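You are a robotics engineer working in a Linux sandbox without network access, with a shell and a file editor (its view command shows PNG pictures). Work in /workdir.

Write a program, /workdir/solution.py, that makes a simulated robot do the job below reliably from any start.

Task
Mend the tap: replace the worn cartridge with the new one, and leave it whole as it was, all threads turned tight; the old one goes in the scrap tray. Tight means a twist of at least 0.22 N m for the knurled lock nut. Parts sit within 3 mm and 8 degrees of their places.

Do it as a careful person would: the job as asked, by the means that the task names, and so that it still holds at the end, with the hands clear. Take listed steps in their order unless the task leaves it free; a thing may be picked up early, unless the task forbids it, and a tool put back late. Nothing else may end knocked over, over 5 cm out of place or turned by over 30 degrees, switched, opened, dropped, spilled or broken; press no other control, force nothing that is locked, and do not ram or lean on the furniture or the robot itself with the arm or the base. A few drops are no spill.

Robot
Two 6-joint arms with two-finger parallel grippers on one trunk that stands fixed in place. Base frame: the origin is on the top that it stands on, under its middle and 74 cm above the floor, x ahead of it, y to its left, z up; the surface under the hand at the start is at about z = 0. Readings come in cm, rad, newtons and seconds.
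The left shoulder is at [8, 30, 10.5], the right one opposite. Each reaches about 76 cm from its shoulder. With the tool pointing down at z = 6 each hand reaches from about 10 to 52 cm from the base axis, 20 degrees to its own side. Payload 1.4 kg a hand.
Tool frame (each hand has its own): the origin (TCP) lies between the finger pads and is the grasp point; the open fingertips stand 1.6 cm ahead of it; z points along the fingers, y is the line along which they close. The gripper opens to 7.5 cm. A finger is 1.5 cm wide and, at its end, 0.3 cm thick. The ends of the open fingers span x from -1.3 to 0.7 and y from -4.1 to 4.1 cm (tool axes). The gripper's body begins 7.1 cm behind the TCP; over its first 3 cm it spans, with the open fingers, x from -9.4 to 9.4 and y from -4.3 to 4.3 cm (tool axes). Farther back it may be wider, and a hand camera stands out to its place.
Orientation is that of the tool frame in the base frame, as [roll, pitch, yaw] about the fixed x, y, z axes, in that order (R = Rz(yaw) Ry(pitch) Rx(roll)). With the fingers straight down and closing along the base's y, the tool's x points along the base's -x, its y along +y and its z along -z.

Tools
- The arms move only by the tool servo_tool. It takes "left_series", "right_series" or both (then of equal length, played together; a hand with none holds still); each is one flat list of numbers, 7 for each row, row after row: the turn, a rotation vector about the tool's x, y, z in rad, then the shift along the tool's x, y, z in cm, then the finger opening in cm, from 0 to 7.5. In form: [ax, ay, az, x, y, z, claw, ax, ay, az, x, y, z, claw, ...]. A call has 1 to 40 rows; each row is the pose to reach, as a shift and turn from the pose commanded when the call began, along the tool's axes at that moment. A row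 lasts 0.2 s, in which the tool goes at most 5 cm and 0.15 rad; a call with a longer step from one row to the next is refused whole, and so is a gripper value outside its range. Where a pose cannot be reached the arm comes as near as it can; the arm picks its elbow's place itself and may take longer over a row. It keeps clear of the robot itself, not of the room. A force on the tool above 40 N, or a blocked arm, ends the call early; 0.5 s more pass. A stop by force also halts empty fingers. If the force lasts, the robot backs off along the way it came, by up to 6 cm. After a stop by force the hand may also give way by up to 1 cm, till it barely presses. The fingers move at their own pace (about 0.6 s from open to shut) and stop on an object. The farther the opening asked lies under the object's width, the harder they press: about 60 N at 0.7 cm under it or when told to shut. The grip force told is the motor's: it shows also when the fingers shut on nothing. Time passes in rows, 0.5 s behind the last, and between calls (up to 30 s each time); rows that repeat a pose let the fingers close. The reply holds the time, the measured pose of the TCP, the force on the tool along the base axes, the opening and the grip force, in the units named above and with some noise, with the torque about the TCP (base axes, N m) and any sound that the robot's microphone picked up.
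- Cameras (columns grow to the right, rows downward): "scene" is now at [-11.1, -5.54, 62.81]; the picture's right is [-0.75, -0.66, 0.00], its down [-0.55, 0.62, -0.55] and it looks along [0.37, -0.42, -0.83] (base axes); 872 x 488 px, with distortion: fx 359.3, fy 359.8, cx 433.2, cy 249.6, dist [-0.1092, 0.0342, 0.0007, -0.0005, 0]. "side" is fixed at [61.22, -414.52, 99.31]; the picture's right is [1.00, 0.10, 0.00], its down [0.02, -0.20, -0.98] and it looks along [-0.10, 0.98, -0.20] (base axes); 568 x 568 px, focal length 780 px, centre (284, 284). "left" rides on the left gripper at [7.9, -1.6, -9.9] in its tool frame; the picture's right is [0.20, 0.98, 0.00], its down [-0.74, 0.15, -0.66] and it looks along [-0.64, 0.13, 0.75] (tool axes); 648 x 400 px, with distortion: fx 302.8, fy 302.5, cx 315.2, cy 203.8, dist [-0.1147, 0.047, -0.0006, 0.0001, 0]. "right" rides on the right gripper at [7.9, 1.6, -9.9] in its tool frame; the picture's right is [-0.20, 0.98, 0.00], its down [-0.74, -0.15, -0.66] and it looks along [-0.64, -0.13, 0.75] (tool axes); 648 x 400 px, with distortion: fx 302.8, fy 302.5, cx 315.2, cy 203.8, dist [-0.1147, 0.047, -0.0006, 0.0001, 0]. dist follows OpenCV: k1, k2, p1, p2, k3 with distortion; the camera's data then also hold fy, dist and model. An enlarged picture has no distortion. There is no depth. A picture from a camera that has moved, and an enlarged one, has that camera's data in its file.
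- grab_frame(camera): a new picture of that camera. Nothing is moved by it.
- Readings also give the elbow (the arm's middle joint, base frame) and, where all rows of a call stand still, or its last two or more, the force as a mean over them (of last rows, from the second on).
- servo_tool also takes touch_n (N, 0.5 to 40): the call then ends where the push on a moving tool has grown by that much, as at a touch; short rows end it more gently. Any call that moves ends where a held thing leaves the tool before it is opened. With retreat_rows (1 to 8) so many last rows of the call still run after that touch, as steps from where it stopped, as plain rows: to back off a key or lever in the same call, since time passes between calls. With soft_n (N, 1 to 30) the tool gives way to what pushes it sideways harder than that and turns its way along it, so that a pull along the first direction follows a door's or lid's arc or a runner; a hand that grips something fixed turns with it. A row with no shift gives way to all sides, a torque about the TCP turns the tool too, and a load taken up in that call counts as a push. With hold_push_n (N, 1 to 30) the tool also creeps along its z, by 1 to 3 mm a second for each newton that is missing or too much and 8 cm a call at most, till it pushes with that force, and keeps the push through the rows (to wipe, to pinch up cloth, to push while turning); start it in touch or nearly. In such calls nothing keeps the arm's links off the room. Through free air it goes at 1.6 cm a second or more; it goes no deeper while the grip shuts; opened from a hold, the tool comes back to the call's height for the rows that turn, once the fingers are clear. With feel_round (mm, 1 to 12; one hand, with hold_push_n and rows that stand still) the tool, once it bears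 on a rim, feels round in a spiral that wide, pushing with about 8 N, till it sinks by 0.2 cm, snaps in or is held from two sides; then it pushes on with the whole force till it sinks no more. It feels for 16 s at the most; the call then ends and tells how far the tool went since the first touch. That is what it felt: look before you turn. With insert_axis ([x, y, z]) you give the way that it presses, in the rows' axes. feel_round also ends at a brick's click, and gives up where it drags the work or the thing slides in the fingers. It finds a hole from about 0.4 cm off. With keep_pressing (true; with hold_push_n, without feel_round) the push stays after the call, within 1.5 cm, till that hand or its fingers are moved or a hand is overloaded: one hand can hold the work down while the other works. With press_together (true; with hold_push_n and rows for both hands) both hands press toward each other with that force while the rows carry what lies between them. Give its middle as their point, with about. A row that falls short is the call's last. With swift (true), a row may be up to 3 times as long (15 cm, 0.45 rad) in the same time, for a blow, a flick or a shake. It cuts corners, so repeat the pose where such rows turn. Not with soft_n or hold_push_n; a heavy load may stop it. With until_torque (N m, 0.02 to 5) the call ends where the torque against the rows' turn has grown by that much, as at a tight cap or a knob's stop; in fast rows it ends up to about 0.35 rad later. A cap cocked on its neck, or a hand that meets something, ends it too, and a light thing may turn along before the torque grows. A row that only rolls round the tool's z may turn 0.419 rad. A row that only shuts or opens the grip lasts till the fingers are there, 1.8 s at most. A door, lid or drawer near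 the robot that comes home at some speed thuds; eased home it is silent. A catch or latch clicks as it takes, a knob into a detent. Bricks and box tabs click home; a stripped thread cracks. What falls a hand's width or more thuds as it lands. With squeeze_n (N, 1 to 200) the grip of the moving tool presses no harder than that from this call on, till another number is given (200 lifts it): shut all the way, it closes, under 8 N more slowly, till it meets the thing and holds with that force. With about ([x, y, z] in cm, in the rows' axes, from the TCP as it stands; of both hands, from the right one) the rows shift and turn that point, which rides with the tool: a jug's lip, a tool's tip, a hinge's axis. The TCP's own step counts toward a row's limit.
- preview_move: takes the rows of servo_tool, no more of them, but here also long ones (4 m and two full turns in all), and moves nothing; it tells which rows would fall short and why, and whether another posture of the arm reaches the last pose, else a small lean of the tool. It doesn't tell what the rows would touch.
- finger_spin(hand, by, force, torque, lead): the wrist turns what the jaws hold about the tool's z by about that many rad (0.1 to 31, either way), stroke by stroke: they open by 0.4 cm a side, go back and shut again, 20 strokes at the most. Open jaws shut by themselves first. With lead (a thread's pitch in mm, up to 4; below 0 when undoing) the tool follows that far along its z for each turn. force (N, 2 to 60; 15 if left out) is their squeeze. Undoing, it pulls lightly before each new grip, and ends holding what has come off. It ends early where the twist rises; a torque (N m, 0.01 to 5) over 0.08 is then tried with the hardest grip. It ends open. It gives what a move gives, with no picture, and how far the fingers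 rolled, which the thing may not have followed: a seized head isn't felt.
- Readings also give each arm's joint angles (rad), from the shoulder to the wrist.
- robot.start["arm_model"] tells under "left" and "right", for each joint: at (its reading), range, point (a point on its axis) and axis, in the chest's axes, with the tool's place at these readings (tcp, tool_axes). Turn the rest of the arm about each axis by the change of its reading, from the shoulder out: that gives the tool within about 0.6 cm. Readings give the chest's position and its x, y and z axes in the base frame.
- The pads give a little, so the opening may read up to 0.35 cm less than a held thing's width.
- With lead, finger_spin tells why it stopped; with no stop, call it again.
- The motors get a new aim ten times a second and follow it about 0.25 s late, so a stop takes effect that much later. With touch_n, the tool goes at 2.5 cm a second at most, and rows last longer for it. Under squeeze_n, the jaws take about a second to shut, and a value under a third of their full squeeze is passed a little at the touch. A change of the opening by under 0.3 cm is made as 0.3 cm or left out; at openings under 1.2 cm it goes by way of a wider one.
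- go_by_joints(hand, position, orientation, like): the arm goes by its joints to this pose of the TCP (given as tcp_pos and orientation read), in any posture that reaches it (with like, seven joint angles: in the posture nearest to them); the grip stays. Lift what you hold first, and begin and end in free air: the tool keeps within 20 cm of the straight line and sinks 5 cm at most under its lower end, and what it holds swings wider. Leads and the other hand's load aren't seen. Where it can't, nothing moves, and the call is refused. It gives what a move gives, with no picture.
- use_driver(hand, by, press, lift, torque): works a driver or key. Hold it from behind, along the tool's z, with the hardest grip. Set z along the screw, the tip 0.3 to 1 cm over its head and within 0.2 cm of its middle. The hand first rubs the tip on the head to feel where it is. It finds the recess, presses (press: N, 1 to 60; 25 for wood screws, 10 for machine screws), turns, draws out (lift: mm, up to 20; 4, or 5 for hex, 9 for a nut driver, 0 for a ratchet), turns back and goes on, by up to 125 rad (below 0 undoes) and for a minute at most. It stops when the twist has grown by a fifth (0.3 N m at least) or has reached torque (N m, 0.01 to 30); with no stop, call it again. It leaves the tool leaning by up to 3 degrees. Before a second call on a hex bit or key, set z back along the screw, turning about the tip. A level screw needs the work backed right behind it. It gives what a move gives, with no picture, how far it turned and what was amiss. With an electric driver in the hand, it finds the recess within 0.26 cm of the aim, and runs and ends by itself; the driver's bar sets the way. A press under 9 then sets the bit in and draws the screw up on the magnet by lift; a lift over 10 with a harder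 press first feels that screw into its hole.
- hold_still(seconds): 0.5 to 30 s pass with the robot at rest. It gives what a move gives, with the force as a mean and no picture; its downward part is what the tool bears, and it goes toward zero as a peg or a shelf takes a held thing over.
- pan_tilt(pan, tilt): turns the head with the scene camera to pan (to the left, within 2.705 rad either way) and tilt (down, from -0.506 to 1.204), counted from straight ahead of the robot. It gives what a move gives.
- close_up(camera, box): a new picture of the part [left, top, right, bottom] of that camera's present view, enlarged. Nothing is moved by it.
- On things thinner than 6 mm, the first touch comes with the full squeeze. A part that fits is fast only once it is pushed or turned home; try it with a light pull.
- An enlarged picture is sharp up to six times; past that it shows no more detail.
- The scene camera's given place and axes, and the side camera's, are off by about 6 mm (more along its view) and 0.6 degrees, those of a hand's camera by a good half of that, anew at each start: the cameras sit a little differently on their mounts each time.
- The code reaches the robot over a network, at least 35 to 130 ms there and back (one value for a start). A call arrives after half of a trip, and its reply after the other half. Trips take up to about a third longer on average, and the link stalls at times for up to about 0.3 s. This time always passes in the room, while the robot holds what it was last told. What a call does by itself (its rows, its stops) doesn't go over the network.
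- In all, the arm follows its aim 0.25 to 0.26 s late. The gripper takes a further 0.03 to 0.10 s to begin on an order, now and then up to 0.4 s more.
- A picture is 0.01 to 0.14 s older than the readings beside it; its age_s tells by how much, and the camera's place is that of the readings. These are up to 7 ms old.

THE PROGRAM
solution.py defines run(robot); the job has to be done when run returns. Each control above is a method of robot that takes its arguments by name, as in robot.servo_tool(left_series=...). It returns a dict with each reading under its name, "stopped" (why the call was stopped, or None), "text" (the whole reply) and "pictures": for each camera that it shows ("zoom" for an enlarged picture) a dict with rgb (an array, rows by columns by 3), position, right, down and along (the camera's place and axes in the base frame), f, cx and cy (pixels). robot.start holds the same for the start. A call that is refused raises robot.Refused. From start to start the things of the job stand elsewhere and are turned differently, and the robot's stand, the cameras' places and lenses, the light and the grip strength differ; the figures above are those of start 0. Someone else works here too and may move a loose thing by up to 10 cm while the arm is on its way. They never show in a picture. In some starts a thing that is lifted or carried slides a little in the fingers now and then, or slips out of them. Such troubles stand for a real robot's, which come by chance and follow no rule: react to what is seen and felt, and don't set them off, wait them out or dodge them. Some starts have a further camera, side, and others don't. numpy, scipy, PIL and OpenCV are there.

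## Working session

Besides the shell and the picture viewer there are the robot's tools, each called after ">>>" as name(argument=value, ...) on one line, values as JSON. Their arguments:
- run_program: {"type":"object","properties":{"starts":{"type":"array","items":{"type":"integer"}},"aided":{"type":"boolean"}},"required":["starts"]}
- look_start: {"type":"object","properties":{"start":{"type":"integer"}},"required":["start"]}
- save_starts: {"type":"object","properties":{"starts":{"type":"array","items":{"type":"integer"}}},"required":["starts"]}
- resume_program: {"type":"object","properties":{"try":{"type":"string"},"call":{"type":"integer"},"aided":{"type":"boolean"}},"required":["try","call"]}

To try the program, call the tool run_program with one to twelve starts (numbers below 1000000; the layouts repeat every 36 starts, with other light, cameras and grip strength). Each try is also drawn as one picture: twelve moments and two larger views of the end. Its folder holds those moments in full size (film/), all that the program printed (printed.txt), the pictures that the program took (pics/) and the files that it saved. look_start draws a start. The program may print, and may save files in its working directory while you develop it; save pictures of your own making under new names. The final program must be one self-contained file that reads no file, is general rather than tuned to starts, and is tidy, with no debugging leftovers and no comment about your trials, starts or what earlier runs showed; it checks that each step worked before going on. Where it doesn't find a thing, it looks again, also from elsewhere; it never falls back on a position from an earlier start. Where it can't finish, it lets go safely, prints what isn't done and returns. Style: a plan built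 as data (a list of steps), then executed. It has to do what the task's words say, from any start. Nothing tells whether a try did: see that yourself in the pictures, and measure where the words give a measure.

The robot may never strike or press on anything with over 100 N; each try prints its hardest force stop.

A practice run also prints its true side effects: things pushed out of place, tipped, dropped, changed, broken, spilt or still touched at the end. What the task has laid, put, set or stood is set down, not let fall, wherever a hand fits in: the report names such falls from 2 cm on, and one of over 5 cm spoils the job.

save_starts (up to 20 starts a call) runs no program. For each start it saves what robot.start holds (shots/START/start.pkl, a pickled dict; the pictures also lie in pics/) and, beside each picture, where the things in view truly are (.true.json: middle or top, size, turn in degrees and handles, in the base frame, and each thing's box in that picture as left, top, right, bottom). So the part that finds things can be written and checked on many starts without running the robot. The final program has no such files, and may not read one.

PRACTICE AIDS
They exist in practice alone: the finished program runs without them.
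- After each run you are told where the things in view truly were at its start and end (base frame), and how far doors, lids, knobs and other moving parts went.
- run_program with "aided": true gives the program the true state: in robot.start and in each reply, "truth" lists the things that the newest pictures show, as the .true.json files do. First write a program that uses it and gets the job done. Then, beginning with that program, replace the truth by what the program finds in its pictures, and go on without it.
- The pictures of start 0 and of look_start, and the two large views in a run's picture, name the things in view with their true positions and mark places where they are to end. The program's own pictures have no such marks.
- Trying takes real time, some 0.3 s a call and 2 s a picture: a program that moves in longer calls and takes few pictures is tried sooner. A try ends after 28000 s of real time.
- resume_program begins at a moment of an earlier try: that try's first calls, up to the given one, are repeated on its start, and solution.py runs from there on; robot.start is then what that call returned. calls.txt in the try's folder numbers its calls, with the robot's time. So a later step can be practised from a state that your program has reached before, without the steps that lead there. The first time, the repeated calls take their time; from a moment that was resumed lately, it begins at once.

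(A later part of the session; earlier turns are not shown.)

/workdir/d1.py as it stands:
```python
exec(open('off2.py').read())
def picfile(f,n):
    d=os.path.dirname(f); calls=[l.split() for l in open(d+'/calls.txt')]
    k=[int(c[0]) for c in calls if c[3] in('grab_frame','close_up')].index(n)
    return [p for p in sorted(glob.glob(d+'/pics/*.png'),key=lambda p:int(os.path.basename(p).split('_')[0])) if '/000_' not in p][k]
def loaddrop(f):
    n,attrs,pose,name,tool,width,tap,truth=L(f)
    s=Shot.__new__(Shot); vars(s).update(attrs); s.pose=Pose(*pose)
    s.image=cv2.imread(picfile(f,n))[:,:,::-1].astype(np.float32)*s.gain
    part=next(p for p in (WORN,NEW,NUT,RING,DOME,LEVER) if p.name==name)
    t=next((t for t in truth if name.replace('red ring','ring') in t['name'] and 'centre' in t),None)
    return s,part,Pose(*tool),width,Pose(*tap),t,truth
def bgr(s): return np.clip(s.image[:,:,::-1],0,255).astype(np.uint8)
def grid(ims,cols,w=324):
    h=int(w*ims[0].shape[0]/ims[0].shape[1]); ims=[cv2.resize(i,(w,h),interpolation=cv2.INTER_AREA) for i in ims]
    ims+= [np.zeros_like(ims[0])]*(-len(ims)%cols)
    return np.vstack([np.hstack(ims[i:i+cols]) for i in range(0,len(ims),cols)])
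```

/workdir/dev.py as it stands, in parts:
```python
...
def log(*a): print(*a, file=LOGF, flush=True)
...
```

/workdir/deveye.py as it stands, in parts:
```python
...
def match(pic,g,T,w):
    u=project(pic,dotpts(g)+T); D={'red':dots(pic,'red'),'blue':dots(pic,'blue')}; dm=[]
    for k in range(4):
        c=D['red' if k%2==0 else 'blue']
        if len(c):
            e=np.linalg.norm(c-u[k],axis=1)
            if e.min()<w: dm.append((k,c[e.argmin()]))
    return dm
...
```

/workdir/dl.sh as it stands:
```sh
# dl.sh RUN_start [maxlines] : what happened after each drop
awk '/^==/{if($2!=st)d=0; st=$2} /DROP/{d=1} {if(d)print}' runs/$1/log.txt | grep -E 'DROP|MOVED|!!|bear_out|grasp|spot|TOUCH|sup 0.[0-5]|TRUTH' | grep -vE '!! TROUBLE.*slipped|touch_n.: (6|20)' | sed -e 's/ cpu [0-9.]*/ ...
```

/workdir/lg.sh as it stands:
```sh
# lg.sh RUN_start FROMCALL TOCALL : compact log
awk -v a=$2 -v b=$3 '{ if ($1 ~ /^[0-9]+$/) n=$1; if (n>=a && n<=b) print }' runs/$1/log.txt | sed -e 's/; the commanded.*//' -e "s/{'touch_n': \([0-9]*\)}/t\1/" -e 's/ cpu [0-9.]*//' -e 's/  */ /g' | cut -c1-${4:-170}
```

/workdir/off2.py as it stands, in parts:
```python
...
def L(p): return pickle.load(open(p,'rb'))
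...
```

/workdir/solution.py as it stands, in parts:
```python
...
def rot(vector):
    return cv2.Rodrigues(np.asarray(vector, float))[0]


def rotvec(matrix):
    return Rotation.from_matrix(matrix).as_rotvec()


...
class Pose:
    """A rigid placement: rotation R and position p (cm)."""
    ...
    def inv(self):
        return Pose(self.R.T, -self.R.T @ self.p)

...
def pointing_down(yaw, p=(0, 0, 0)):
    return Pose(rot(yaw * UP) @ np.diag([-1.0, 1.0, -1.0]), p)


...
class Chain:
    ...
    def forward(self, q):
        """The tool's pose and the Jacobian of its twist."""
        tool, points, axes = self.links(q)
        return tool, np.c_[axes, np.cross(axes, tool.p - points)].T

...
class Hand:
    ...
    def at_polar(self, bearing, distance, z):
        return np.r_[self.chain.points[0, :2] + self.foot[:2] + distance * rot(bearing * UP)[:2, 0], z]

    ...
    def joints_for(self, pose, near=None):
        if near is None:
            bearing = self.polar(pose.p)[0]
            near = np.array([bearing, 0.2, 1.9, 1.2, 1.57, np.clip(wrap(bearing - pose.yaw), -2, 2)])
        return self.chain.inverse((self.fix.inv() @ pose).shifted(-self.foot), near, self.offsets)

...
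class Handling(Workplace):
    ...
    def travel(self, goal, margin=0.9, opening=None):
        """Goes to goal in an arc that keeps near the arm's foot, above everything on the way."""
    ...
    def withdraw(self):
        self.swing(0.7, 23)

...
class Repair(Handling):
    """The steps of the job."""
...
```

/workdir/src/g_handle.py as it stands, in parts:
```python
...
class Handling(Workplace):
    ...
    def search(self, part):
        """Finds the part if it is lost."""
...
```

```bash
cd /workdir && sh dl.sh 027_start46 2000 | tail -12; echo; sh dl.sh 027_start48 2000 | tail -14; echo; sh dl.sh 027_start53 2000 | awk '/DROP lock nut/{p=1} p' | uniq | head -40; echo; sh dl.sh 027_start54 2000 | tail -14
```

```text
 fit#1575 dome sup 0.17 tap [ 15.54 -17.72 3.72] yaw -67.4 tilt 89.1 
 bear_out True [ 36.49 -24.55 1.51] [ 12.86 -14.77 3.13] yaw -1.5 tilt 179.6 TRUE [36.4, -25.0, 1.7] yaw 13.0 tilt 180
 grasp dome at [ 35.86 -24.73 3.27] swivel 0.02 lean [ -0. -56.] grip angle 124
 spot dome at [35.5 -6.5 0. ] r 38 swivel 1.20 lean [ 0. 36.] part tilt 90 room 1.6
 MOVED#1603 chrome dome cover [36.3, -7.3, 3.4] -> [36.8, -7.1, 2.8] -163.0 90
 grasp dome at [36.57 -6.55 3.63] swivel 1.23 lean [ 3. -38.] grip angle 52
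 spot dome at [ 34. -14. 0.] r 33 swivel 0.90 lean [-2. 34.] part tilt 18 room 1.8
 MOVED#1628 chrome dome cover [34.1, -14.5, 2.4] -> [34.0, -15.0, 1.7] -113.0 0
!! TROUBLE the dome doesn't stand up
 grasp dome at [ 33.86 -14.84 1.79] swivel 1.13 lean [-0. -0.] grip angle 0
1658 t2015 n15 [-0.1 0.08 7.81] yaw0.08 F [-3. -3.1 -0.8] t9} row 15 : TOUCH
 TRUTH dome TRUE [23.5, -10.0, 7.5] yaw 159.0 tilt 0

 TRUTH worn cartridge TRUE [31.8, -37.1, 4.2] yaw 74.0 tilt 0
 DROP lever from [-0.74 0.82 13.02] yaw 3.6 tilt 0.3 [23.33 -9.14 13.02]
 fit#417 lever sup 0.12 tap [-0.1 -0.05 9.13] yaw -2.6 tilt 1.6 
 bear_out False TRUE [8.5, -5.4, 1.4] yaw -97.0 tilt 175
 bear_out False TRUE [8.5, -5.4, 1.4] yaw -97.0 tilt 175
 bear_out False TRUE [8.5, -5.4, 1.4] yaw -97.0 tilt 175
 bear_out True [ 8.98 -5.3 1.37] [-18.76 5.14 2.92] yaw -7.2 tilt 174.4 TRUE [8.5, -5.4, 1.4] yaw -97.0 tilt 175
 grasp lever at [ 5.6 -5.1 2.22] swivel 0.73 lean [ 3. -52.] grip angle 124
!! TROUBLE the fingers can't get at the lever
!! TROUBLE the fingers can't get at the lever
!! TROUBLE the fingers can't get at the lever
!! TROUBLE the fingers can't get at the lever
!! TROUBLE the fingers can't get at the lever
!! GAVE UP

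 DROP lock nut from [-2.89 10.95 8.32] yaw -40.8 tilt 1.9 [20.08 -9.52 8.32]
 bear_out False TRUE [7.4, 3.4, 2.5] yaw -165.0 tilt 90
 bear_out True [ 26.18 -27.31 1.77] [ 3.78 -6.87 2.11] yaw -0.0 tilt 116.4 TRUE [7.4, 3.4, 2.5] yaw -165.0 tilt 90
 grasp at [ 26.43 -26.8 3.23] swivel -0.19 lean [1. 9.] grip angle 128
 fit#441 sup 0.44 tap [ 3.23 -5.79 3.68] yaw -0.4 tilt 115.2 
 fit#442 sup 0.56 tap [ 3.49 -5.26 3.21] yaw -0.3 tilt 113.2 
 bear_out True [ 17.75 -21.83 1.76] [-6.06 -1.28 1.72] yaw -4.2 tilt 86.8 TRUE [7.4, 3.4, 2.5] yaw -165.0 tilt 90
 grasp at [ 16.98 -21.67 2.72] swivel -0.79 lean [ 6. -25.] grip angle 112
 fit#456 sup 0.24 tap [-6.2 -1.26 2.82] yaw -6.6 tilt 88.0 
 fit#457 sup 0.27 tap [-5.2 -3.26 2.47] yaw -4.8 tilt 86.7 
 bear_out False TRUE [7.4, 3.4, 2.5] yaw -165.0 tilt 90
 bear_out True [ 17.7 -21.92 2.13] [-6.11 -1.37 2.07] yaw -4.3 tilt 85.0 TRUE [7.4, 3.4, 2.5] yaw -165.0 tilt 90
 grasp at [ 16.64 -21.41 2.99] swivel -0.87 lean [ 23. -39.] grip angle 124
 fit#546 sup 0.28 tap [-5.52 -1.06 2.13] yaw -4.7 tilt 87.1 
 fit#547 sup 0.25 tap [-5.57 -3.38 2.65] yaw -6.6 tilt 82.0 
 bear_out False TRUE [7.4, 3.4, 2.5] yaw -165.0 tilt 90
!! TROUBLE the lock nut isn't to be found
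 bear_out False TRUE [7.4, 3.4, 2.5] yaw -165.0 tilt 90
 bear_out True [ 25.68 -27.37 2.87] [ 3.28 -6.94 3.2 ] yaw -8.7 tilt 115.2 TRUE [7.4, 3.4, 2.5] yaw -165.0 tilt 90
 grasp at [ 25.77 -27.69 4.03] swivel -0.02 lean [-16. -12.] grip angle 104
 fit#785 sup 0.34 tap [ 3.12 -7.57 3.18] yaw -9.5 tilt 116.8 
 fit#786 sup 0.00 tap [ 2.53 -6.46 1.08] yaw -8.7 tilt 115.2 
 bear_out False TRUE [7.4, 3.4, 2.5] yaw -165.0 tilt 90
!! TROUBLE the lock nut isn't to be found
 bear_out False TRUE [7.4, 3.4, 2.5] yaw -165.0 tilt 90
 bear_out True [ 25.23 -26.96 3.83] [ 1.42 -6.52 3.6 ] yaw -0.3 tilt 72.7 TRUE [7.4, 3.4, 2.5] yaw -165.0 tilt 90
 grasp at [ 26.06 -27.08 4.86] swivel -0.11 lean [-9. 28.] grip angle 44
 fit#1051 sup 0.31 tap [ 2.13 -6.13 4.37] yaw -1.5 tilt 73.1 
 fit#1052 sup 0.48 tap [-0.21 -4.77 4.46] yaw 0.6 tilt 78.6 
 bear_out False TRUE [7.4, 3.4, 2.5] yaw -165.0 tilt 90
 bear_out True [ 17.88 -18.4 1.65] [-4.4 2.11 1.8 ] yaw 2.4 tilt 101.2 TRUE [7.4, 3.4, 2.5] yaw -165.0 tilt 90
 grasp at [ 17.11 -18.22 2.74] swivel -0.87 lean [ 10. -21.] grip angle 80
 fit#1074 sup 0.31 tap [-4.86 1.63 2.93] yaw 3.1 tilt 101.0 
 fit#1075 sup 0.29 tap [-3.7 3.25 1.88] yaw -0.4 tilt 101.7 
 bear_out False TRUE [7.4, 3.4, 2.5] yaw -165.0 tilt 90
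 bear_out True [ 17.66 -13.74 2.27] [-5.87 6.75 1.71] yaw -0.7 tilt 43.5 TRUE [7.4, 3.4, 2.5] yaw -165.0 tilt 90
 grasp at [ 18.1 -13.63 3.55] swivel 1.99 lean [ -8. -11.] grip angle 32
 fit#1122 sup 0.54 tap [-5.89 6.78 1.74] yaw 0.4 tilt 43.5 
 grasp at [ 18.2 -14.96 3.51] swivel 2.04 lean [ -8. -11.] grip angle 32
 fit#1126 sup 0.52 tap [-5.69 4.77 1.52] yaw -0.7 tilt 43.4 

 DROP lever from [ 6.59 -3.61 10.71] yaw -32.2 tilt 0.1 [20.22 6.98 10.71]
 fit#31 lever sup 0.15 tap [0.25 0.04 9.87] yaw -0.0 tilt 2.1 
 bear_out True [25.77 14.13 1.26] [11. 0.03 2.81] yaw 72.6 tilt 174.3 TRUE [25.8, 13.5, 1.4] yaw -18.0 tilt 175
 grasp lever at [24.65 10.58 2.38] swivel 1.52 lean [ -3. -13.] grip angle 172
 spot lever at [25. 31. 0.] r 20 swivel 1.50 lean [ -3. -13.] part tilt 175 room 2.9
 grasp lever at [25.1 30.9 3.31] swivel 0.56 lean [-6. 36.] grip angle 140
!! TROUBLE there is no room for the lever
!! TROUBLE there is no room for the lever
!! TROUBLE there is no room for the lever
!! TROUBLE there is no room for the lever
!! TROUBLE there is no room for the lever
!! GAVE UP
87 t198 n19 [11.12 20.16 3.33] yaw0.58 F [-1.6 -0.2 0. ] t8} row 9 (left hand): TOUCH
```

```bash
cd /workdir && sh dl.sh 027_start45 2000 | awk '/DROP red ring/{p=1} p' | uniq | head -50; grep -n "stop" runs/027_start38/log.txt | grep -v TOUCH | cut -c1-260 | head; grep -nE "F \[[^]]*[3-9][0-9]\.[0-9]" runs/027_start38/log.txt | cut -c1-200 | head
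```

```text
 DROP red ring from [-2.2 2.42 12.98] yaw 14.3 tilt 1.1 [21.27 -7.49 12.98]
 MOVED#377 red heat limit ring [-97.4, -1.6, -72.3] -> [-120.8, 6.0, -72.3] 162.0 90
 MOVED#378 red heat limit ring [-120.8, 6.0, -72.3] -> [-142.6, 13.1, -72.3] -18.0 90
 MOVED#379 red heat limit ring [-142.6, 13.1, -72.3] -> [-143.6, 13.4, -72.3] -18.0 90
 MOVED#380 red heat limit ring [-143.6, 13.4, -72.3] -> [-144.8, 13.8, -72.3] -18.0 90
 fit#380 sup 0.57 tap [-0.1 0.02 6.97] yaw -0.1 tilt 0.3 
 MOVED#381 red heat limit ring [-144.8, 13.8, -72.3] -> [-156.5, 17.6, -72.3] -18.0 90
 MOVED#382 red heat limit ring [-156.5, 17.6, -72.3] -> [-157.1, 17.8, -72.3] 162.0 90
 MOVED#383 red heat limit ring [-157.1, 17.8, -72.3] -> [-166.0, 20.7, -72.3] -18.0 90
 MOVED#384 red heat limit ring [-166.0, 20.7, -72.3] -> [-168.4, 21.5, -72.3] 162.0 90
 fit#392 sup 0.49 tap [-0.11 0.03 7.07] yaw 0.0 tilt 0.6 
 bear_out False TRUE ?
 bear_out True [ 22.29 -28.11 1.5 ] [ -1.23 -18.64 1.36] yaw -42.1 tilt 73.4 TRUE ?
 grasp at [ 21.83 -27.9 2.68] swivel 1.19 lean [23. 4.] grip angle 68
 fit#523 sup 0.34 tap [ -2.28 -18.48 1.76] yaw -40.4 tilt 72.8 
 fit#524 sup 0.42 tap [ -1.8 -17.52 1.97] yaw -39.3 tilt 71.3 
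 bear_out True [ 19.01 -30.2 2.38] [ -4.01 -20.34 2.36] yaw 173.1 tilt 87.6 TRUE ?
 grasp at [ 19.32 -29.72 3.53] swivel -0.13 lean [24. 12.] grip angle 100
 fit#544 sup 0.38 tap [ -4.52 -20.66 2.86] yaw 173.8 tilt 88.0 
 fit#545 sup 0.38 tap [ -4.72 -21.62 3.36] yaw 173.3 tilt 89.2 
 bear_out True [ 22.04 -28.11 1.48] [ -1.48 -18.64 1.35] yaw 32.1 tilt 73.8 TRUE ?
 grasp at [ 22.21 -27.58 2.63] swivel 1.33 lean [-6. 26.] grip angle 48
 fit#563 sup 0.29 tap [ -2.08 -19. 1.46] yaw 36.5 tilt 76.5 
 fit#564 sup 0.28 tap [ -3.08 -19.18 1.75] yaw 39.7 tilt 77.1 
 bear_out False TRUE ?
 bear_out True [ 17.54 -38.41 0.02] [ -6.39 -28.45 -0.11] yaw 172.8 tilt 74.4 TRUE ?
 grasp at [ 17.31 -38.92 1.18] swivel 0.70 lean [-23. -11.] grip angle 84
 fit#789 sup 0.41 tap [ -6.39 -28.34 0.49] yaw 175.2 tilt 71.5 
 fit#790 sup 0.38 tap [ -6.18 -27.65 0.26] yaw 174.2 tilt 72.2 
!! TROUBLE the red ring can't be picked up
 bear_out False TRUE ?
!! TROUBLE the red ring isn't to be found
 bear_out False TRUE ?
!! TROUBLE the red ring isn't to be found
 bear_out False TRUE ?
 bear_out True [ 27.93 -37.99 2.14] [ 4.01 -28.04 2.01] yaw 172.5 tilt 74.0 TRUE ?
 grasp at [ 28.08 -38.02 3.42] swivel 0.25 lean [-1. 6.] grip angle 68
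 fit#1498 sup 0.50 tap [ 4.68 -28.04 2.47] yaw 171.8 tilt 74.2 
 fit#1499 sup 0.51 tap [ 4.54 -28.79 2.61] yaw 172.7 tilt 74.2 
 bear_out False TRUE ?
!! TROUBLE the red ring isn't to be found
 bear_out False TRUE ?
 bear_out True [ 27.62 -31.73 4.32] [ 3.72 -21.78 4.13] yaw -4.4 tilt 66.8 TRUE ?
 grasp at [ 28.28 -31.85 5.42] swivel -0.00 lean [-3. 31.] grip angle 36
 fit#1807 sup 0.30 tap [ 3.92 -21.26 4.34] yaw -2.5 tilt 70.6 
 fit#1808 sup 0.34 tap [ 3.99 -20.8 3.87] yaw -3.2 tilt 70.3 
 bear_out True [ 18.77 -30.98 1.64] [ -5.17 -21.01 1.63] yaw -5.9 tilt 89.3 TRUE ?
 grasp at [ 19.03 -30.37 2.74] swivel -0.10 lean [30. 9.] grip angle 80
 fit#1826 sup 0.37 tap [ -5.45 -21.3 2.04] yaw -6.8 tilt 89.2 
 fit#1827 sup 0.38 tap [ -5.68 -22.44 2.57] yaw -7.0 tilt 87.0 
771:852 t1040 n20 [ 0.76 -2.31  9.94] yaw0.62 tilt [24. 17.] F [-1.7 -2.6  3.7] Tz 0.22 w 7.49 0.2  row 16 : the force on the tool passed its limit at 61 N (the readings are from after the stop); the commanded pose is now the measured one 
773:854 t1045 n28 [ 1.8  -2.27 10.22] yaw0.58 tilt [21.5 21.5] F [-3.1 -3.2  4.9] Tz 0.16 w 7.49 0.0  row 13 : the force on the tool passed its limit at 48 N (the readings are from after the stop); the commanded pose is now the measured one 
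```

```bash
cd /workdir && sh lg.sh 027_start38 835 856 | grep -v see# | cut -c1-190; ls runs/027_start46/state_16* runs/027_start48/state_16* runs/027_start54/state_0[23]* runs/027_start48/state_15*  runs/027_start46/state_15*
```

```text
838 t1028 n23 [-26.55 -3.15 15.83] yaw1.15 tilt [-0.2 0.8] F [-0.1 -3.9 -1.7] Tz -0.05 w 7.5 0.1 {'right hand out of reach, approached as far as the arm can': "row 1 (row
 sightings#841 dome around [ 46.74 -10.89 1.51] reach 3.5 TRUE [45.3, -10.4, 1.7] yaw 148.0 tilt 180
 0.72*1.00 [ 46.7 -10.8 1.5] tilt 179 | 0.49*0.67 [ 47.6 -10.7 2.1] tilt 20 | 0.31*1.00 [ 47.1 -10.8 2.6] tilt 91 | 0.28*1.00 [ 49. -10.6 2. ] tilt 0
 agreed 0.78*1.00 [ 46.7 -10.8 1.5] t179 | 0.77*1.00 [ 46.7 -10.9 1.5] t179 | 0.56*0.67 [ 47.6 -10.7 2.1] t20 | 0.35*1.00 [ 47.1 -10.8 2.6] t91
 bear_out True [ 46.71 -10.85 1.54] [21.8 -0.44 3.17] yaw -1.1 tilt 178.7 TRUE [45.3, -10.4, 1.7] yaw 148.0 tilt 180
 grasp dome at [ 46. -11.09 3.34] swivel -0.17 lean [ -1. -51.] grip angle 128
842 t1031 n25 [-26.55 -3.15 15.84] yaw1.15 tilt [-0.2 0.8] F [ 0.6 -2.8 -2.3] Tz -0.02 w 7.5 0.1 {'right hand out of reach, approached as far as the arm can': "row 1 (row
 fit#844 dome sup 0.71 tap [21.83 -0.33 3.15] yaw -1.7 tilt 178.8 | tool [-22.28 -43.08 12.56] [0.8 0.7] moved 0.12
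 grasp dome at [ 45.99 -10.98 3.27] swivel -0.18 lean [ -1. -55.] grip angle 124
845 t1032 n26 [-26.54 -3.15 15.84] yaw1.15 tilt [-0.2 0.8] F [-1.5 -2.4 -2. ] Tz -0.05 w 7.5 0.0 {'right hand out of reach, approached as far as the arm can': "row 1 (row
 fit#847 dome sup 0.70 tap [21.83 -0.42 3.15] yaw -1.4 tilt 178.8 | tool [-22.28 -43.07 12.56] [0.9 0.7] moved 0.09
 grasp dome at [ 45.99 -11.08 3.26] swivel -0.18 lean [ -1. -55.] grip angle 124
848 t1034 n26 [-26.54 -3.15 15.84] yaw1.15 tilt [-0.2 0.8] F [-0.6 -2.8 -1.1] Tz -0.03 w 7.5 0.0 {'right hand out of reach, approached as far as the arm can': "row 1 (row
 fit#850 dome sup 0.67 tap [21.82 -0.42 3.14] yaw -1.9 tilt 178.7 | tool [-22.28 -43.05 12.56] [0.9 0.7] moved 0.02
 grasp dome at [ 45.97 -11.07 3.26] swivel -0.19 lean [ -1. -55.] grip angle 124
851 t1036 n26 [-26.54 -3.15 15.85] yaw1.15 tilt [-0.3 0.7] F [ 0.1 -2.3 -0.9] Tz -0.06 w 7.5 0.0 {'right hand out of reach, approached as far as the arm can': "row 1 (row
852 t1040 n20 [ 0.76 -2.31 9.94] yaw0.62 tilt [24. 17.] F [-1.7 -2.6 3.7] Tz 0.22 w 7.49 0.2 row 16 : the force on the tool passed its limit at 61 N (the readings are fro
853 t1041 n40 [ 0.82 -2.33 9.9 ] yaw0.61 tilt [23.3 17.8] F [1.6 1. 1.5] Tz 0.08 w 7.5 0.1 t11 row 5 : TOUCH
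854 t1045 n28 [ 1.8 -2.27 10.22] yaw0.58 tilt [21.5 21.5] F [-3.1 -3.2 4.9] Tz 0.16 w 7.49 0.0 row 13 : the force on the tool passed its limit at 48 N (the readings are f
 grasp dome at [ 46.14 -11.37 3.26] swivel 0.24 lean [ -1. -55.] grip angle 124
855 t1049 n13 [18.73 -3.66 7.49] yaw0.68 tilt [36.1 29.2] F [-0.7 0.8 3. ] Tz -0.06 w 7.5 0.1 
 fit#857 dome sup 0.76 tap [21.77 -0.12 3.05] yaw -2.0 tilt 179.5 | tool [0.93 0.84 6.31] [46.8 -0.3] moved 0.31
 grasp dome at [ 46.08 -11.07 3.16] swivel 0.23 lean [ -0. -55.] grip angle 124
runs/027_start46/state_15_1664.pkl
runs/027_start46/state_15_1688.pkl
runs/027_start48/state_15_395.pkl
runs/027_start48/state_15_414.pkl
runs/027_start48/state_15_498.pkl
runs/027_start54/state_02_22.pkl
runs/027_start54/state_02_28.pkl
runs/027_start54/state_02_81.pkl
runs/027_start54/state_02_82.pkl
runs/027_start54/state_02_83.pkl
runs/027_start54/state_02_84.pklls: cannot access 'runs/027_start46/state_16*': No such file or directory
ls: cannot access 'runs/027_start48/state_16*': No such file or directory
```

```bash
cd /workdir && grep -E "^(8[0-3][0-9]|79[0-9]) " runs/027_start38/log.txt | cut -c1-420 | tail -8; grep -hE "out of reach" runs/*/log.txt | sed -e 's/.*out of reach[^:]*: //' | cut -c1-200 | sed -e 's/[0-9.]\+/N/g' | sort | uniq -c | sort -rn | head; for d in runs/0[23]*; do c=$(grep -c "out of reach" $d/log.txt 2>/dev/null); [ "${c:-0}" != 0 ] && echo -n "$d:$c "; done
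```

```text
795 t995 n8 [-2.46  4.71 16.  ] yaw2.91 tilt [-0.1  0.1] F [-3.6 -4.2 -2.8] Tz -0.04 w 7.5 0.1   
802 t1001 n11 [-4.93  0.8  16.01] yaw1.71 tilt [-0.2 -0.1] F [-1.8 -2.5 -2.3] Tz 0.09 w 7.5 0.0   
808 t1006 n11 [-7.68  2.23 15.94] yaw0.52 tilt [-0.1  0.1] F [2.2 4.6 1.9] Tz 0.01 w 7.5 0.0   
814 t1012 n20 [-3.83  8.43 16.  ] yaw2.96 tilt [-0.   0.3] F [1.2 4.5 2.4] Tz -0.03 w 7.5 0.0   
821 t1018 n9 [-9.49 -6.13 15.9 ] yaw2.32 tilt [0.2 1. ] F [1.8 1.4 2.7] Tz 0.05 w 7.5 0.0   
826 t1022 n12 [-30.7  -11.46  15.97] yaw1.36 tilt [-0.9  1.1] F [-1.   3.1  2. ] Tz 0.03 w 7.5 0.0   
831 t1025 n24 [-26.63  -3.17  15.82] yaw1.14 tilt [-0.2  0.8] F [ 1.9 -4.4 -3. ] Tz -0.04 w 7.5 0.1   {'right hand out of reach, approached as far as the arm can': "row 5 (row 5: the arm would meet the robot's body; short by 1.3 cm and 0.017 rad)"}
838 t1028 n23 [-26.55  -3.15  15.83] yaw1.15 tilt [-0.2  0.8] F [-0.1 -3.9 -1.7] Tz -0.05 w 7.5 0.1   {'right hand out of reach, approached as far as the arm can': "row 1 (row 1: the arm would meet the robot's body; short by 1.0 cm and 0.0 rad)"}
    486 "row N (row N: the arm would meet the robot's body; short by N cm and N rad)"}
     40 "row N (row N: the arm would meet the robot's body; short by N cm and N rad)", 'the right forearm leant on something, up to N N': ''
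      4 "row N (row N: the arm would meet the robot's body; short by N cm and N rad)", 'the right forearm leant on something, up to N N': ''}
runs/021_start1:2 runs/027_start38:6 runs/027_start43:270 runs/027_start45:2 runs/027_start47:118 runs/027_start48:1 runs/027_start52:67 runs/027_start53:63 
```

```bash
cd /workdir && python3 - <<'EOF'
import re,glob,numpy as np
for d in ['027_start38','027_start43','027_start45','027_start47','027_start48','027_start52','027_start53','021_start1']:
    lines=[l for l in open(f'runs/{d}/log.txt') if re.match(r'\d+ t',l)]
    prev=False
    for i,l in enumerate(lines):
        o='out of reach' in l
        if o and not prev or ('leant' in l and 'leant' not in lines[i-1]):
            print(d[4:], re.sub(r' F .*hand out of reach, approached as far as the arm can','',l.strip())[:210], '<-', lines[i-1][:48])
        prev=o
EOF
grep -h "leant" runs/*/printed.txt | head -3; python3 - <<'EOF'
import pickle,numpy as np
np.set_printoptions(precision=2,suppress=True)
s=pickle.load(open('/workdir/shots/38/start.pkl','rb')); m=s['arm_model']['right']
for k in ('at','range','point','axis'): print(k,np.array(m[k]).tolist())
EOF
```

```text
start38 831 t1025 n24 [-26.63  -3.17  15.82] yaw1.14 tilt [-0.2  0.8]': "row 5 (row 5: the arm would meet the robot's body; short by 1.3 cm and 0.017 rad)"} <- 826 t1022 n12 [-30.7  -11.46  15.97] yaw1.36 til
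start43 691 t920 n25 [-30.05   5.54  15.65] yaw1.61 tilt [ 0.4 -0.2]': "row 3 (row 3: the arm would meet the robot's body; short by 1.7 cm and 0.052 rad)"} <- 685 t917 n11 [-32.01   2.21  15.9 ] yaw1.74 tilt
start43 1022 t1205 n23 [-30.43   5.81  16.81] yaw1.65 tilt [-1.  -0.2]': "row 4 (row 4: the arm would meet the robot's body; short by 1.6 cm and 0.017 rad)"} <- 1017 t1203 n11 [-32.75   0.29  16.56] yaw1.73 ti
start43 1071 t1231 n40 [-30.38   5.92  16.8 ] yaw1.66 tilt [-1.1 -0.2]': "row 2 (row 2: the arm would meet the robot's body; short by 0.5 cm and 0.017 rad)", 'the right forearm leant on something, up to 5 N': '' <- 1070 t1230 n16 [-30.4    5.92  16.8 ] yaw1.66 ti
start43 1151 t1285 n40 [-30.41   5.92  16.78] yaw1.66 tilt [-1.1 -0.2]': "row 1 (row 1: the arm would meet the robot's body; short by 0.4 cm and 0.0 rad)"} <- 1150 t1284 n2 [-30.41   5.92  16.78] yaw1.66 til
start43 1277 t1365 n2 [-30.39   5.9   16.79] yaw1.66 tilt [-1.  -0.2] F [ 0.1 -4.  -2.7] Tz -0.03 w 0.0 21.3 {'squeeze_n': 45}  {'the right forearm leant on something, up to 5 N': ''} <- 1276 t1363 n40 [-30.37   5.87  16.82] yaw1.66 ti
start43 1279 t1367 n40 [-30.4    5.87  16.8 ] yaw1.66 tilt [-1.1 -0.1]': "row 1 (row 1: the arm would meet the robot's body; short by 0.4 cm and 0.0 rad)"} <- 1278 t1366 n2 [-30.41   5.87  16.8 ] yaw1.66 til
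start43 1405 t1448 n2 [-30.35   5.89  16.81] yaw1.66 tilt [-1.  -0.2] F [-3.4  1.4  2.1] Tz -0.01 w 0.0 20.9 {'squeeze_n': 45}  {'the right forearm leant on something, up to 6 N': ''} <- 1404 t1446 n40 [-30.38   5.87  16.8 ] yaw1.66 ti
start43 1407 t1450 n40 [-30.35   5.89  16.8 ] yaw1.66 tilt [-0.9 -0.3]': "row 1 (row 1: the arm would meet the robot's body; short by 0.4 cm and 0.0 rad)"} <- 1406 t1450 n2 [-30.35   5.88  16.79] yaw1.66 til
start43 1481 t1500 n40 [-30.39   5.89  16.73] yaw1.66 tilt [-1.1 -0.3]': "row 1 (row 1: the arm would meet the robot's body; short by 0.4 cm and 0.0 rad)"} <- 1480 t1500 n2 [-30.39   5.89  16.73] yaw1.66 til
start45 774 t951 n20 [-17.95   1.86  15.66] yaw1.67 tilt [0.1 0.3]': "row 9 (row 9: the arm would meet the robot's body; short by 1.0 cm and 0.14 rad)"} <- 772 t948 n11 [-11.49   3.74  15.87] yaw0.69 tilt
start47 218 t348 n12 [  2.7  -18.02   6.49] yaw0.10 tilt [48.1  6. ]': "row 7 (row 7: the arm would meet the robot's body; short by 1.0 cm and 0.0 rad)"} <- 217 t346 n2 [  5.64 -17.84   4.41] yaw0.10 tilt 
start47 330 t418 n17 [  2.63 -18.21   6.5 ] yaw0.09 tilt [48.1  5.7]': "row 1 (row 1: the arm would meet the robot's body; short by 0.4 cm and 0.0 rad)"} <- 329 t418 n2 [  2.63 -18.21   6.5 ] yaw0.09 tilt 
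start48 497 t716 n2 [-18.32   4.72   2.6 ] yaw2.39 tilt [-32.2  32.1]': "row 2 (row 2: the arm would meet the robot's body; short by 0.4 cm and 0.0 rad)"} <- 496 t716 n2 [-18.35   4.67   2.58] yaw2.39 tilt 
start52 120 t138 n23 [-28.53  -5.69  16.12] yaw1.64 tilt [-0.9  0.3]': "row 5 (row 5: the arm would meet the robot's body; short by 2.4 cm and 0.035 rad)"} <- 114 t135 n11 [-31.21 -13.22  16.16] yaw1.75 tilt
start52 224 t214 n21 [-25.28  -2.48  16.17] yaw1.34 tilt [-1.4  0.7]': "row 6 (row 6: the arm would meet the robot's body; short by 0.3 cm and 0.0 rad)"} <- 217 t208 n6 [-31.44 -13.42  16.14] yaw1.42 tilt 
start53 288 t439 n21 [-24.15   6.25  15.68] yaw1.23 tilt [0.4 0.1]': "row 5 (row 5: the arm would meet the robot's body; short by 2.3 cm and 0.0 rad)"} <- 285 t436 n12 [-27.69  -0.1   15.87] yaw1.21 tilt
start53 666 t814 n20 [-13.88  16.82  16.16] yaw2.42 tilt [-0.2  0.8]': "row 7 (row 7: the arm would meet the robot's body; short by 1.3 cm and 0.035 rad)"} <- 662 t811 n8 [-0.79 17.61 16.14] yaw2.77 tilt [0.
start53 995 t1198 n31 [-20.62  13.07  16.17] yaw0.91 tilt [ 0.4 -0.2]': "row 20 (row 20: the arm would meet the robot's body; short by 1.9 cm and 0.035 rad)"} <- 992 t1192 n8 [15.94 -2.3  16.37] yaw0.22 tilt [ 
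start53 1108 t1323 n24 [-27.23   4.81  16.04] yaw1.28 tilt [0.3 0.3]': "row 6 (row 6: the arm would meet the robot's body; short by 0.8 cm and 0.0 rad)"} <- 1106 t1321 n16 [-32.3   -5.06  16.09] yaw1.39 ti
start53 1241 t1394 n20 [-23.36   6.17  16.22] yaw1.24 tilt [-0.4 -0.2]': "row 5 (row 5: the arm would meet the robot's body; short by 1.4 cm and 0.0 rad)"} <- 1238 t1392 n29 [-28.83  -0.29  16.33] yaw1.27 ti
start53 1356 t1516 n23 [-29.44   4.25  16.31] yaw1.49 tilt [-0.4  0.2]': "row 3 (row 3: the arm would meet the robot's body; short by 0.8 cm and 0.017 rad)"} <- 1354 t1515 n5 [-32.11   0.52  16.31] yaw1.56 til
start1 27 t32 n12 [-15.76  11.26  10.69] yaw1.91 tilt [-0.  -0.2]': "row 10 (row 10: the arm would meet the robot's body; short by 1.1 cm and 0.087 rad)"} <- 23 t27 n6 [-5.65  4.94 13.76] yaw0.77 tilt [ 0.2Traceback (most recent call last):
  File "<stdin>", line 3, in <module>
FileNotFoundError: [Errno 2] No such file or directory: '/workdir/shots/38/start.pkl'
```

View /workdir/start0/pics/000_side.png

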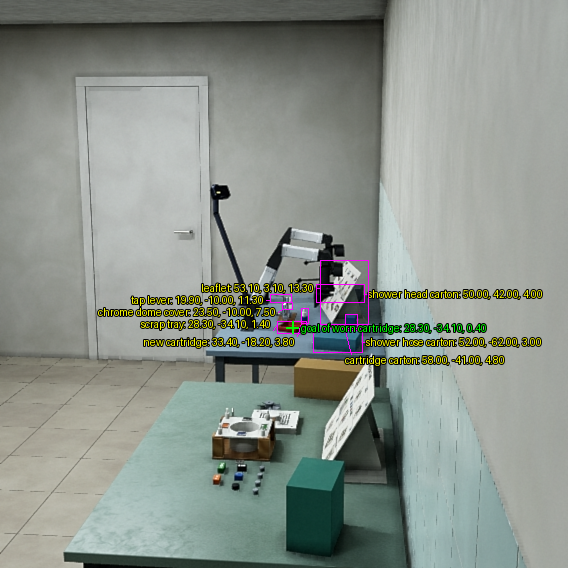

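```bash
cd /workdir && cat > exp_prev.py <<'EOF'
import pickle, re
def run(robot):
    job = Repair(robot); rng = np.random.default_rng(0); out = []
    for hand, sign in zip(job.hands, (1, -1)):
        job.hand = hand
        home = pointing_down(0.5 * sign, hand.at_polar(0.5 * sign, 25, 16))
        job.travel(home)
        for k in range(260):
            if k % 2: bearing, distance = sign * rng.uniform(1.1, 2.1), rng.uniform(20, 42)
            else: bearing, distance = sign * rng.uniform(-0.5, 1.2), rng.uniform(9, 20)
            z = rng.choice([2.5, 5, 8, 16]); lean = rng.uniform(-1, 1) * (z < 10); side = rng.uniform(-0.3, 0.3) * (z < 10); swivel = rng.uniform(-1.9, 1.9)
            b0 = sign * 0.5 if k % 2 else bearing; d0 = distance if k % 2 else 30
            path = [pointing_down(b0 + swivel * t, hand.at_polar(b0, 25 + (min(d0, 30) - 25) * t, 16 + (z - 16) * t)) @ Pose(rot([side * t, lean * t, 0])) for t in np.linspace(0.25, 1, 4)]
            path += [pointing_down(b + swivel, hand.at_polar(b, d, z)) @ Pose(rot([side, lean, 0])) for b, d in np.linspace((b0, d0), (bearing, distance), 36)]
            q, aims, qs = hand.q, [], []
            for pose in path:
                q = hand.joints_for(pose, q); aims.append(hand.chain.forward(q)[0]); qs.append(q)
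            rows = [hand.aim.inv() @ a for a in aims]
            try: r = robot.preview_move(**{hand.side + "_series": np.ravel([np.r_[rotvec(x.R), x.p, 7.5] for x in rows]).tolist()})
            except robot.Refused as e: print(e); continue
            out.append((hand.side, [(a.R, a.p) for a in aims], qs, {k: v for k, v in r.items() if k != "pictures"}))
        job.withdraw()
    pickle.dump((out, robot.start["arm_model"]), open("prev.pkl", "wb"))
EOF
cat src/*.py exp_prev.py > solution.py; python3 -m py_compile solution.py
```

```text
(no output)
```

>>> run_program(starts=[1], aided=true)

```text
start 1: the program ran to its end; ended at 62 s after 524 calls; force stops 0; side effects: none; picture: runs/035_start1/film.png
truly, at the start (base frame, cm): new cartridge middle [34.4, -18.8, 3.8], turned -64.0 degrees; chrome dome cover middle [23.5, -10.0, 7.5], turned -90.0 degrees; tap lever middle [19.9, -10.0, 11.3], turned -90.0 degrees; scrap tray top [36.9, -31.8, 0.4], turned -25.0 degrees; scrap tray middle [36.9, -31.8, 1.4], turned -25.0 degrees; shower head carton middle [50.0, 42.0, 4.0], turned -99.0 degrees; cartridge carton middle [58.0, -41.0, 4.8], turned -99.0 degrees; leaflet middle [58.8, -3.0, 13.3], turned -88.0 degrees; shower hose carton middle [52.0, -62.0, 3.0], turned -99.0 degrees
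truly, at the end (base frame, cm): new cartridge middle [34.4, -18.8, 3.8], turned -64.0 degrees; chrome dome cover middle [23.5, -10.0, 7.5], turned -90.0 degrees; tap lever middle [19.9, -10.0, 11.3], turned -90.0 degrees; scrap tray top [36.9, -31.8, 0.4], turned -25.0 degrees; scrap tray middle [36.9, -31.8, 1.4], turned -25.0 degrees; shower head carton middle [50.0, 42.0, 4.0], turned -99.0 degrees; shower hose carton middle [52.0, -62.0, 3.0], turned -99.0 degrees; cartridge carton middle [58.0, -41.0, 4.8], turned -99.0 degrees
```

```bash
cd /workdir && cat > p1.py <<'EOF'
exec(open('d1.py').read())
import re
out,model=L('runs/035_start1/prev.pkl')
if len(sys.argv)<2: print(out[0][3]); print(out[1][3]); print({k:np.round(v,2).tolist() for k,v in model['right'].items() if k in('at','range','point')})
B=[]
for side,aims,qs,r in out:
    m=re.search(r"row (\d+)[^;]*?would meet (the [a-z' ]+)",r['text'])
    B.append((side,[Pose(*a) for a in aims],qs,int(m.group(1))-1 if m else None,m and m.group(2)))
print(collections.Counter(b[4] for b in B))
EOF
python3 p1.py | cut -c1-1200
```

```text
{'stopped': None, 'text': "right hand would fall short: row 38, 39, 40 (row 38: the arm would meet the robot's body; short by 0.7 cm and 0.017 rad; no clear posture reaches the last pose from here; it does with the tool turned by [-0.07, 0.192, 0.175] rad about the base axes)", 'right hand would fall short': "row 38, 39, 40 (row 38: the arm would meet the robot's body; short by 0.7 cm and 0.017 rad; no clear posture reaches the last pose from here; it does with the tool turned by [-0.07, 0.192, 0.175] rad about the base axes)", 'truth': [{'name': 'new cartridge', 'centre': [34.4, -18.8, 3.8], 'size': [4.1, 3.5, 7.6], 'yaw': -64.0, 'tilt': 0, 'foot_top_z': [0.0, 7.6]}, {'name': 'chrome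 dome cover', 'centre': [23.5, -10.0, 7.5], 'size': [5.6, 5.6, 3.3], 'yaw': -90.0, 'tilt': 0, 'foot_top_z': [5.8, 9.1]}, {'name': 'tap lever', 'centre': [19.9, -10.0, 11.3], 'size': [4.2, 11.4, 3.8], 'yaw': -90.0, 'tilt': 0, 'foot_top_z': [9.3, 13.2]}, {'name': 'scrap tray', 'top': [36.9, -31.8, 0.4], 'size': [12.0, 10.0], 'yaw': -25.0}, {'name': 'shower head carton', 'centre': [50.0, 42.0, 4.0], 'size': [14.0, 27.0, 8.0], 'yaw': -99.0, 'tilt': 0, 'foot_top_z': [0.0, 8.0]}, {'name': 'scrap tray', 'cent
{'stopped': None, 'text': "right hand would fall short: row 30, 31, 32, 33, 34, 35, 36, 37, 38, 39, 40 (row 30: the arm would meet the robot's body; short by 0.6 cm and 0.017 rad; no clear posture reaches the last pose from here)", 'right hand would fall short': "row 30, 31, 32, 33, 34, 35, 36, 37, 38, 39, 40 (row 30: the arm would meet the robot's body; short by 0.6 cm and 0.017 rad; no clear posture reaches the last pose from here)", 'truth': [{'name': 'new cartridge', 'centre': [34.4, -18.8, 3.8], 'size': [4.1, 3.5, 7.6], 'yaw': -64.0, 'tilt': 0, 'foot_top_z': [0.0, 7.6]}, {'name': 'chrome dome cover', 'centre': [23.5, -10.0, 7.5], 'size': [5.6, 5.6, 3.3], 'yaw': -90.0, 'tilt': 0, 'foot_top_z': [5.8, 9.1]}, {'name': 'tap lever', 'centre': [19.9, -10.0, 11.3], 'size': [4.2, 11.4, 3.8], 'yaw': -90.0, 'tilt': 0, 'foot_top_z': [9.3, 13.2]}, {'name': 'scrap tray', 'top': [36.9, -31.8, 0.4], 'size': [12.0, 10.0], 'yaw': -25.0}, {'name': 'shower head carton', 'centre': [50.0, 42.0, 4.0], 'size': [14.0, 27.0, 8.0], 'yaw': -99.0, 'tilt': 0, 'foot_top_z': [0.0, 8.0]}, {'name': 'scrap tray', 'centre': [36.9, -31.8, 1.4], 'size': [13.0, 11.0, 2.8], 'yaw': -25.0, 'tilt': 0, 'foot_top_z': [0.
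{'at': [0.0, 0.43, 0.0, 1.27, 1.43, 1.56, 0.01], 'range': [[-2.58, 3.02], [-1.54, 2.06], [0.0, 0.0], [0.03, 3.05], [-1.54, 1.54], [0.03, 3.11], [-2.06, 2.06]], 'point': [[6.0, -30.0, -4.09], [8.0, -29.99, 0.0], [8.0, -29.99, 0.0], [19.09, -29.94, 23.96], [44.17, -29.84, 26.64], [48.17, -29.83, 19.27], [44.24, -29.81, 15.71]]}
Counter({None: 313, "the robot's body": 207})
```

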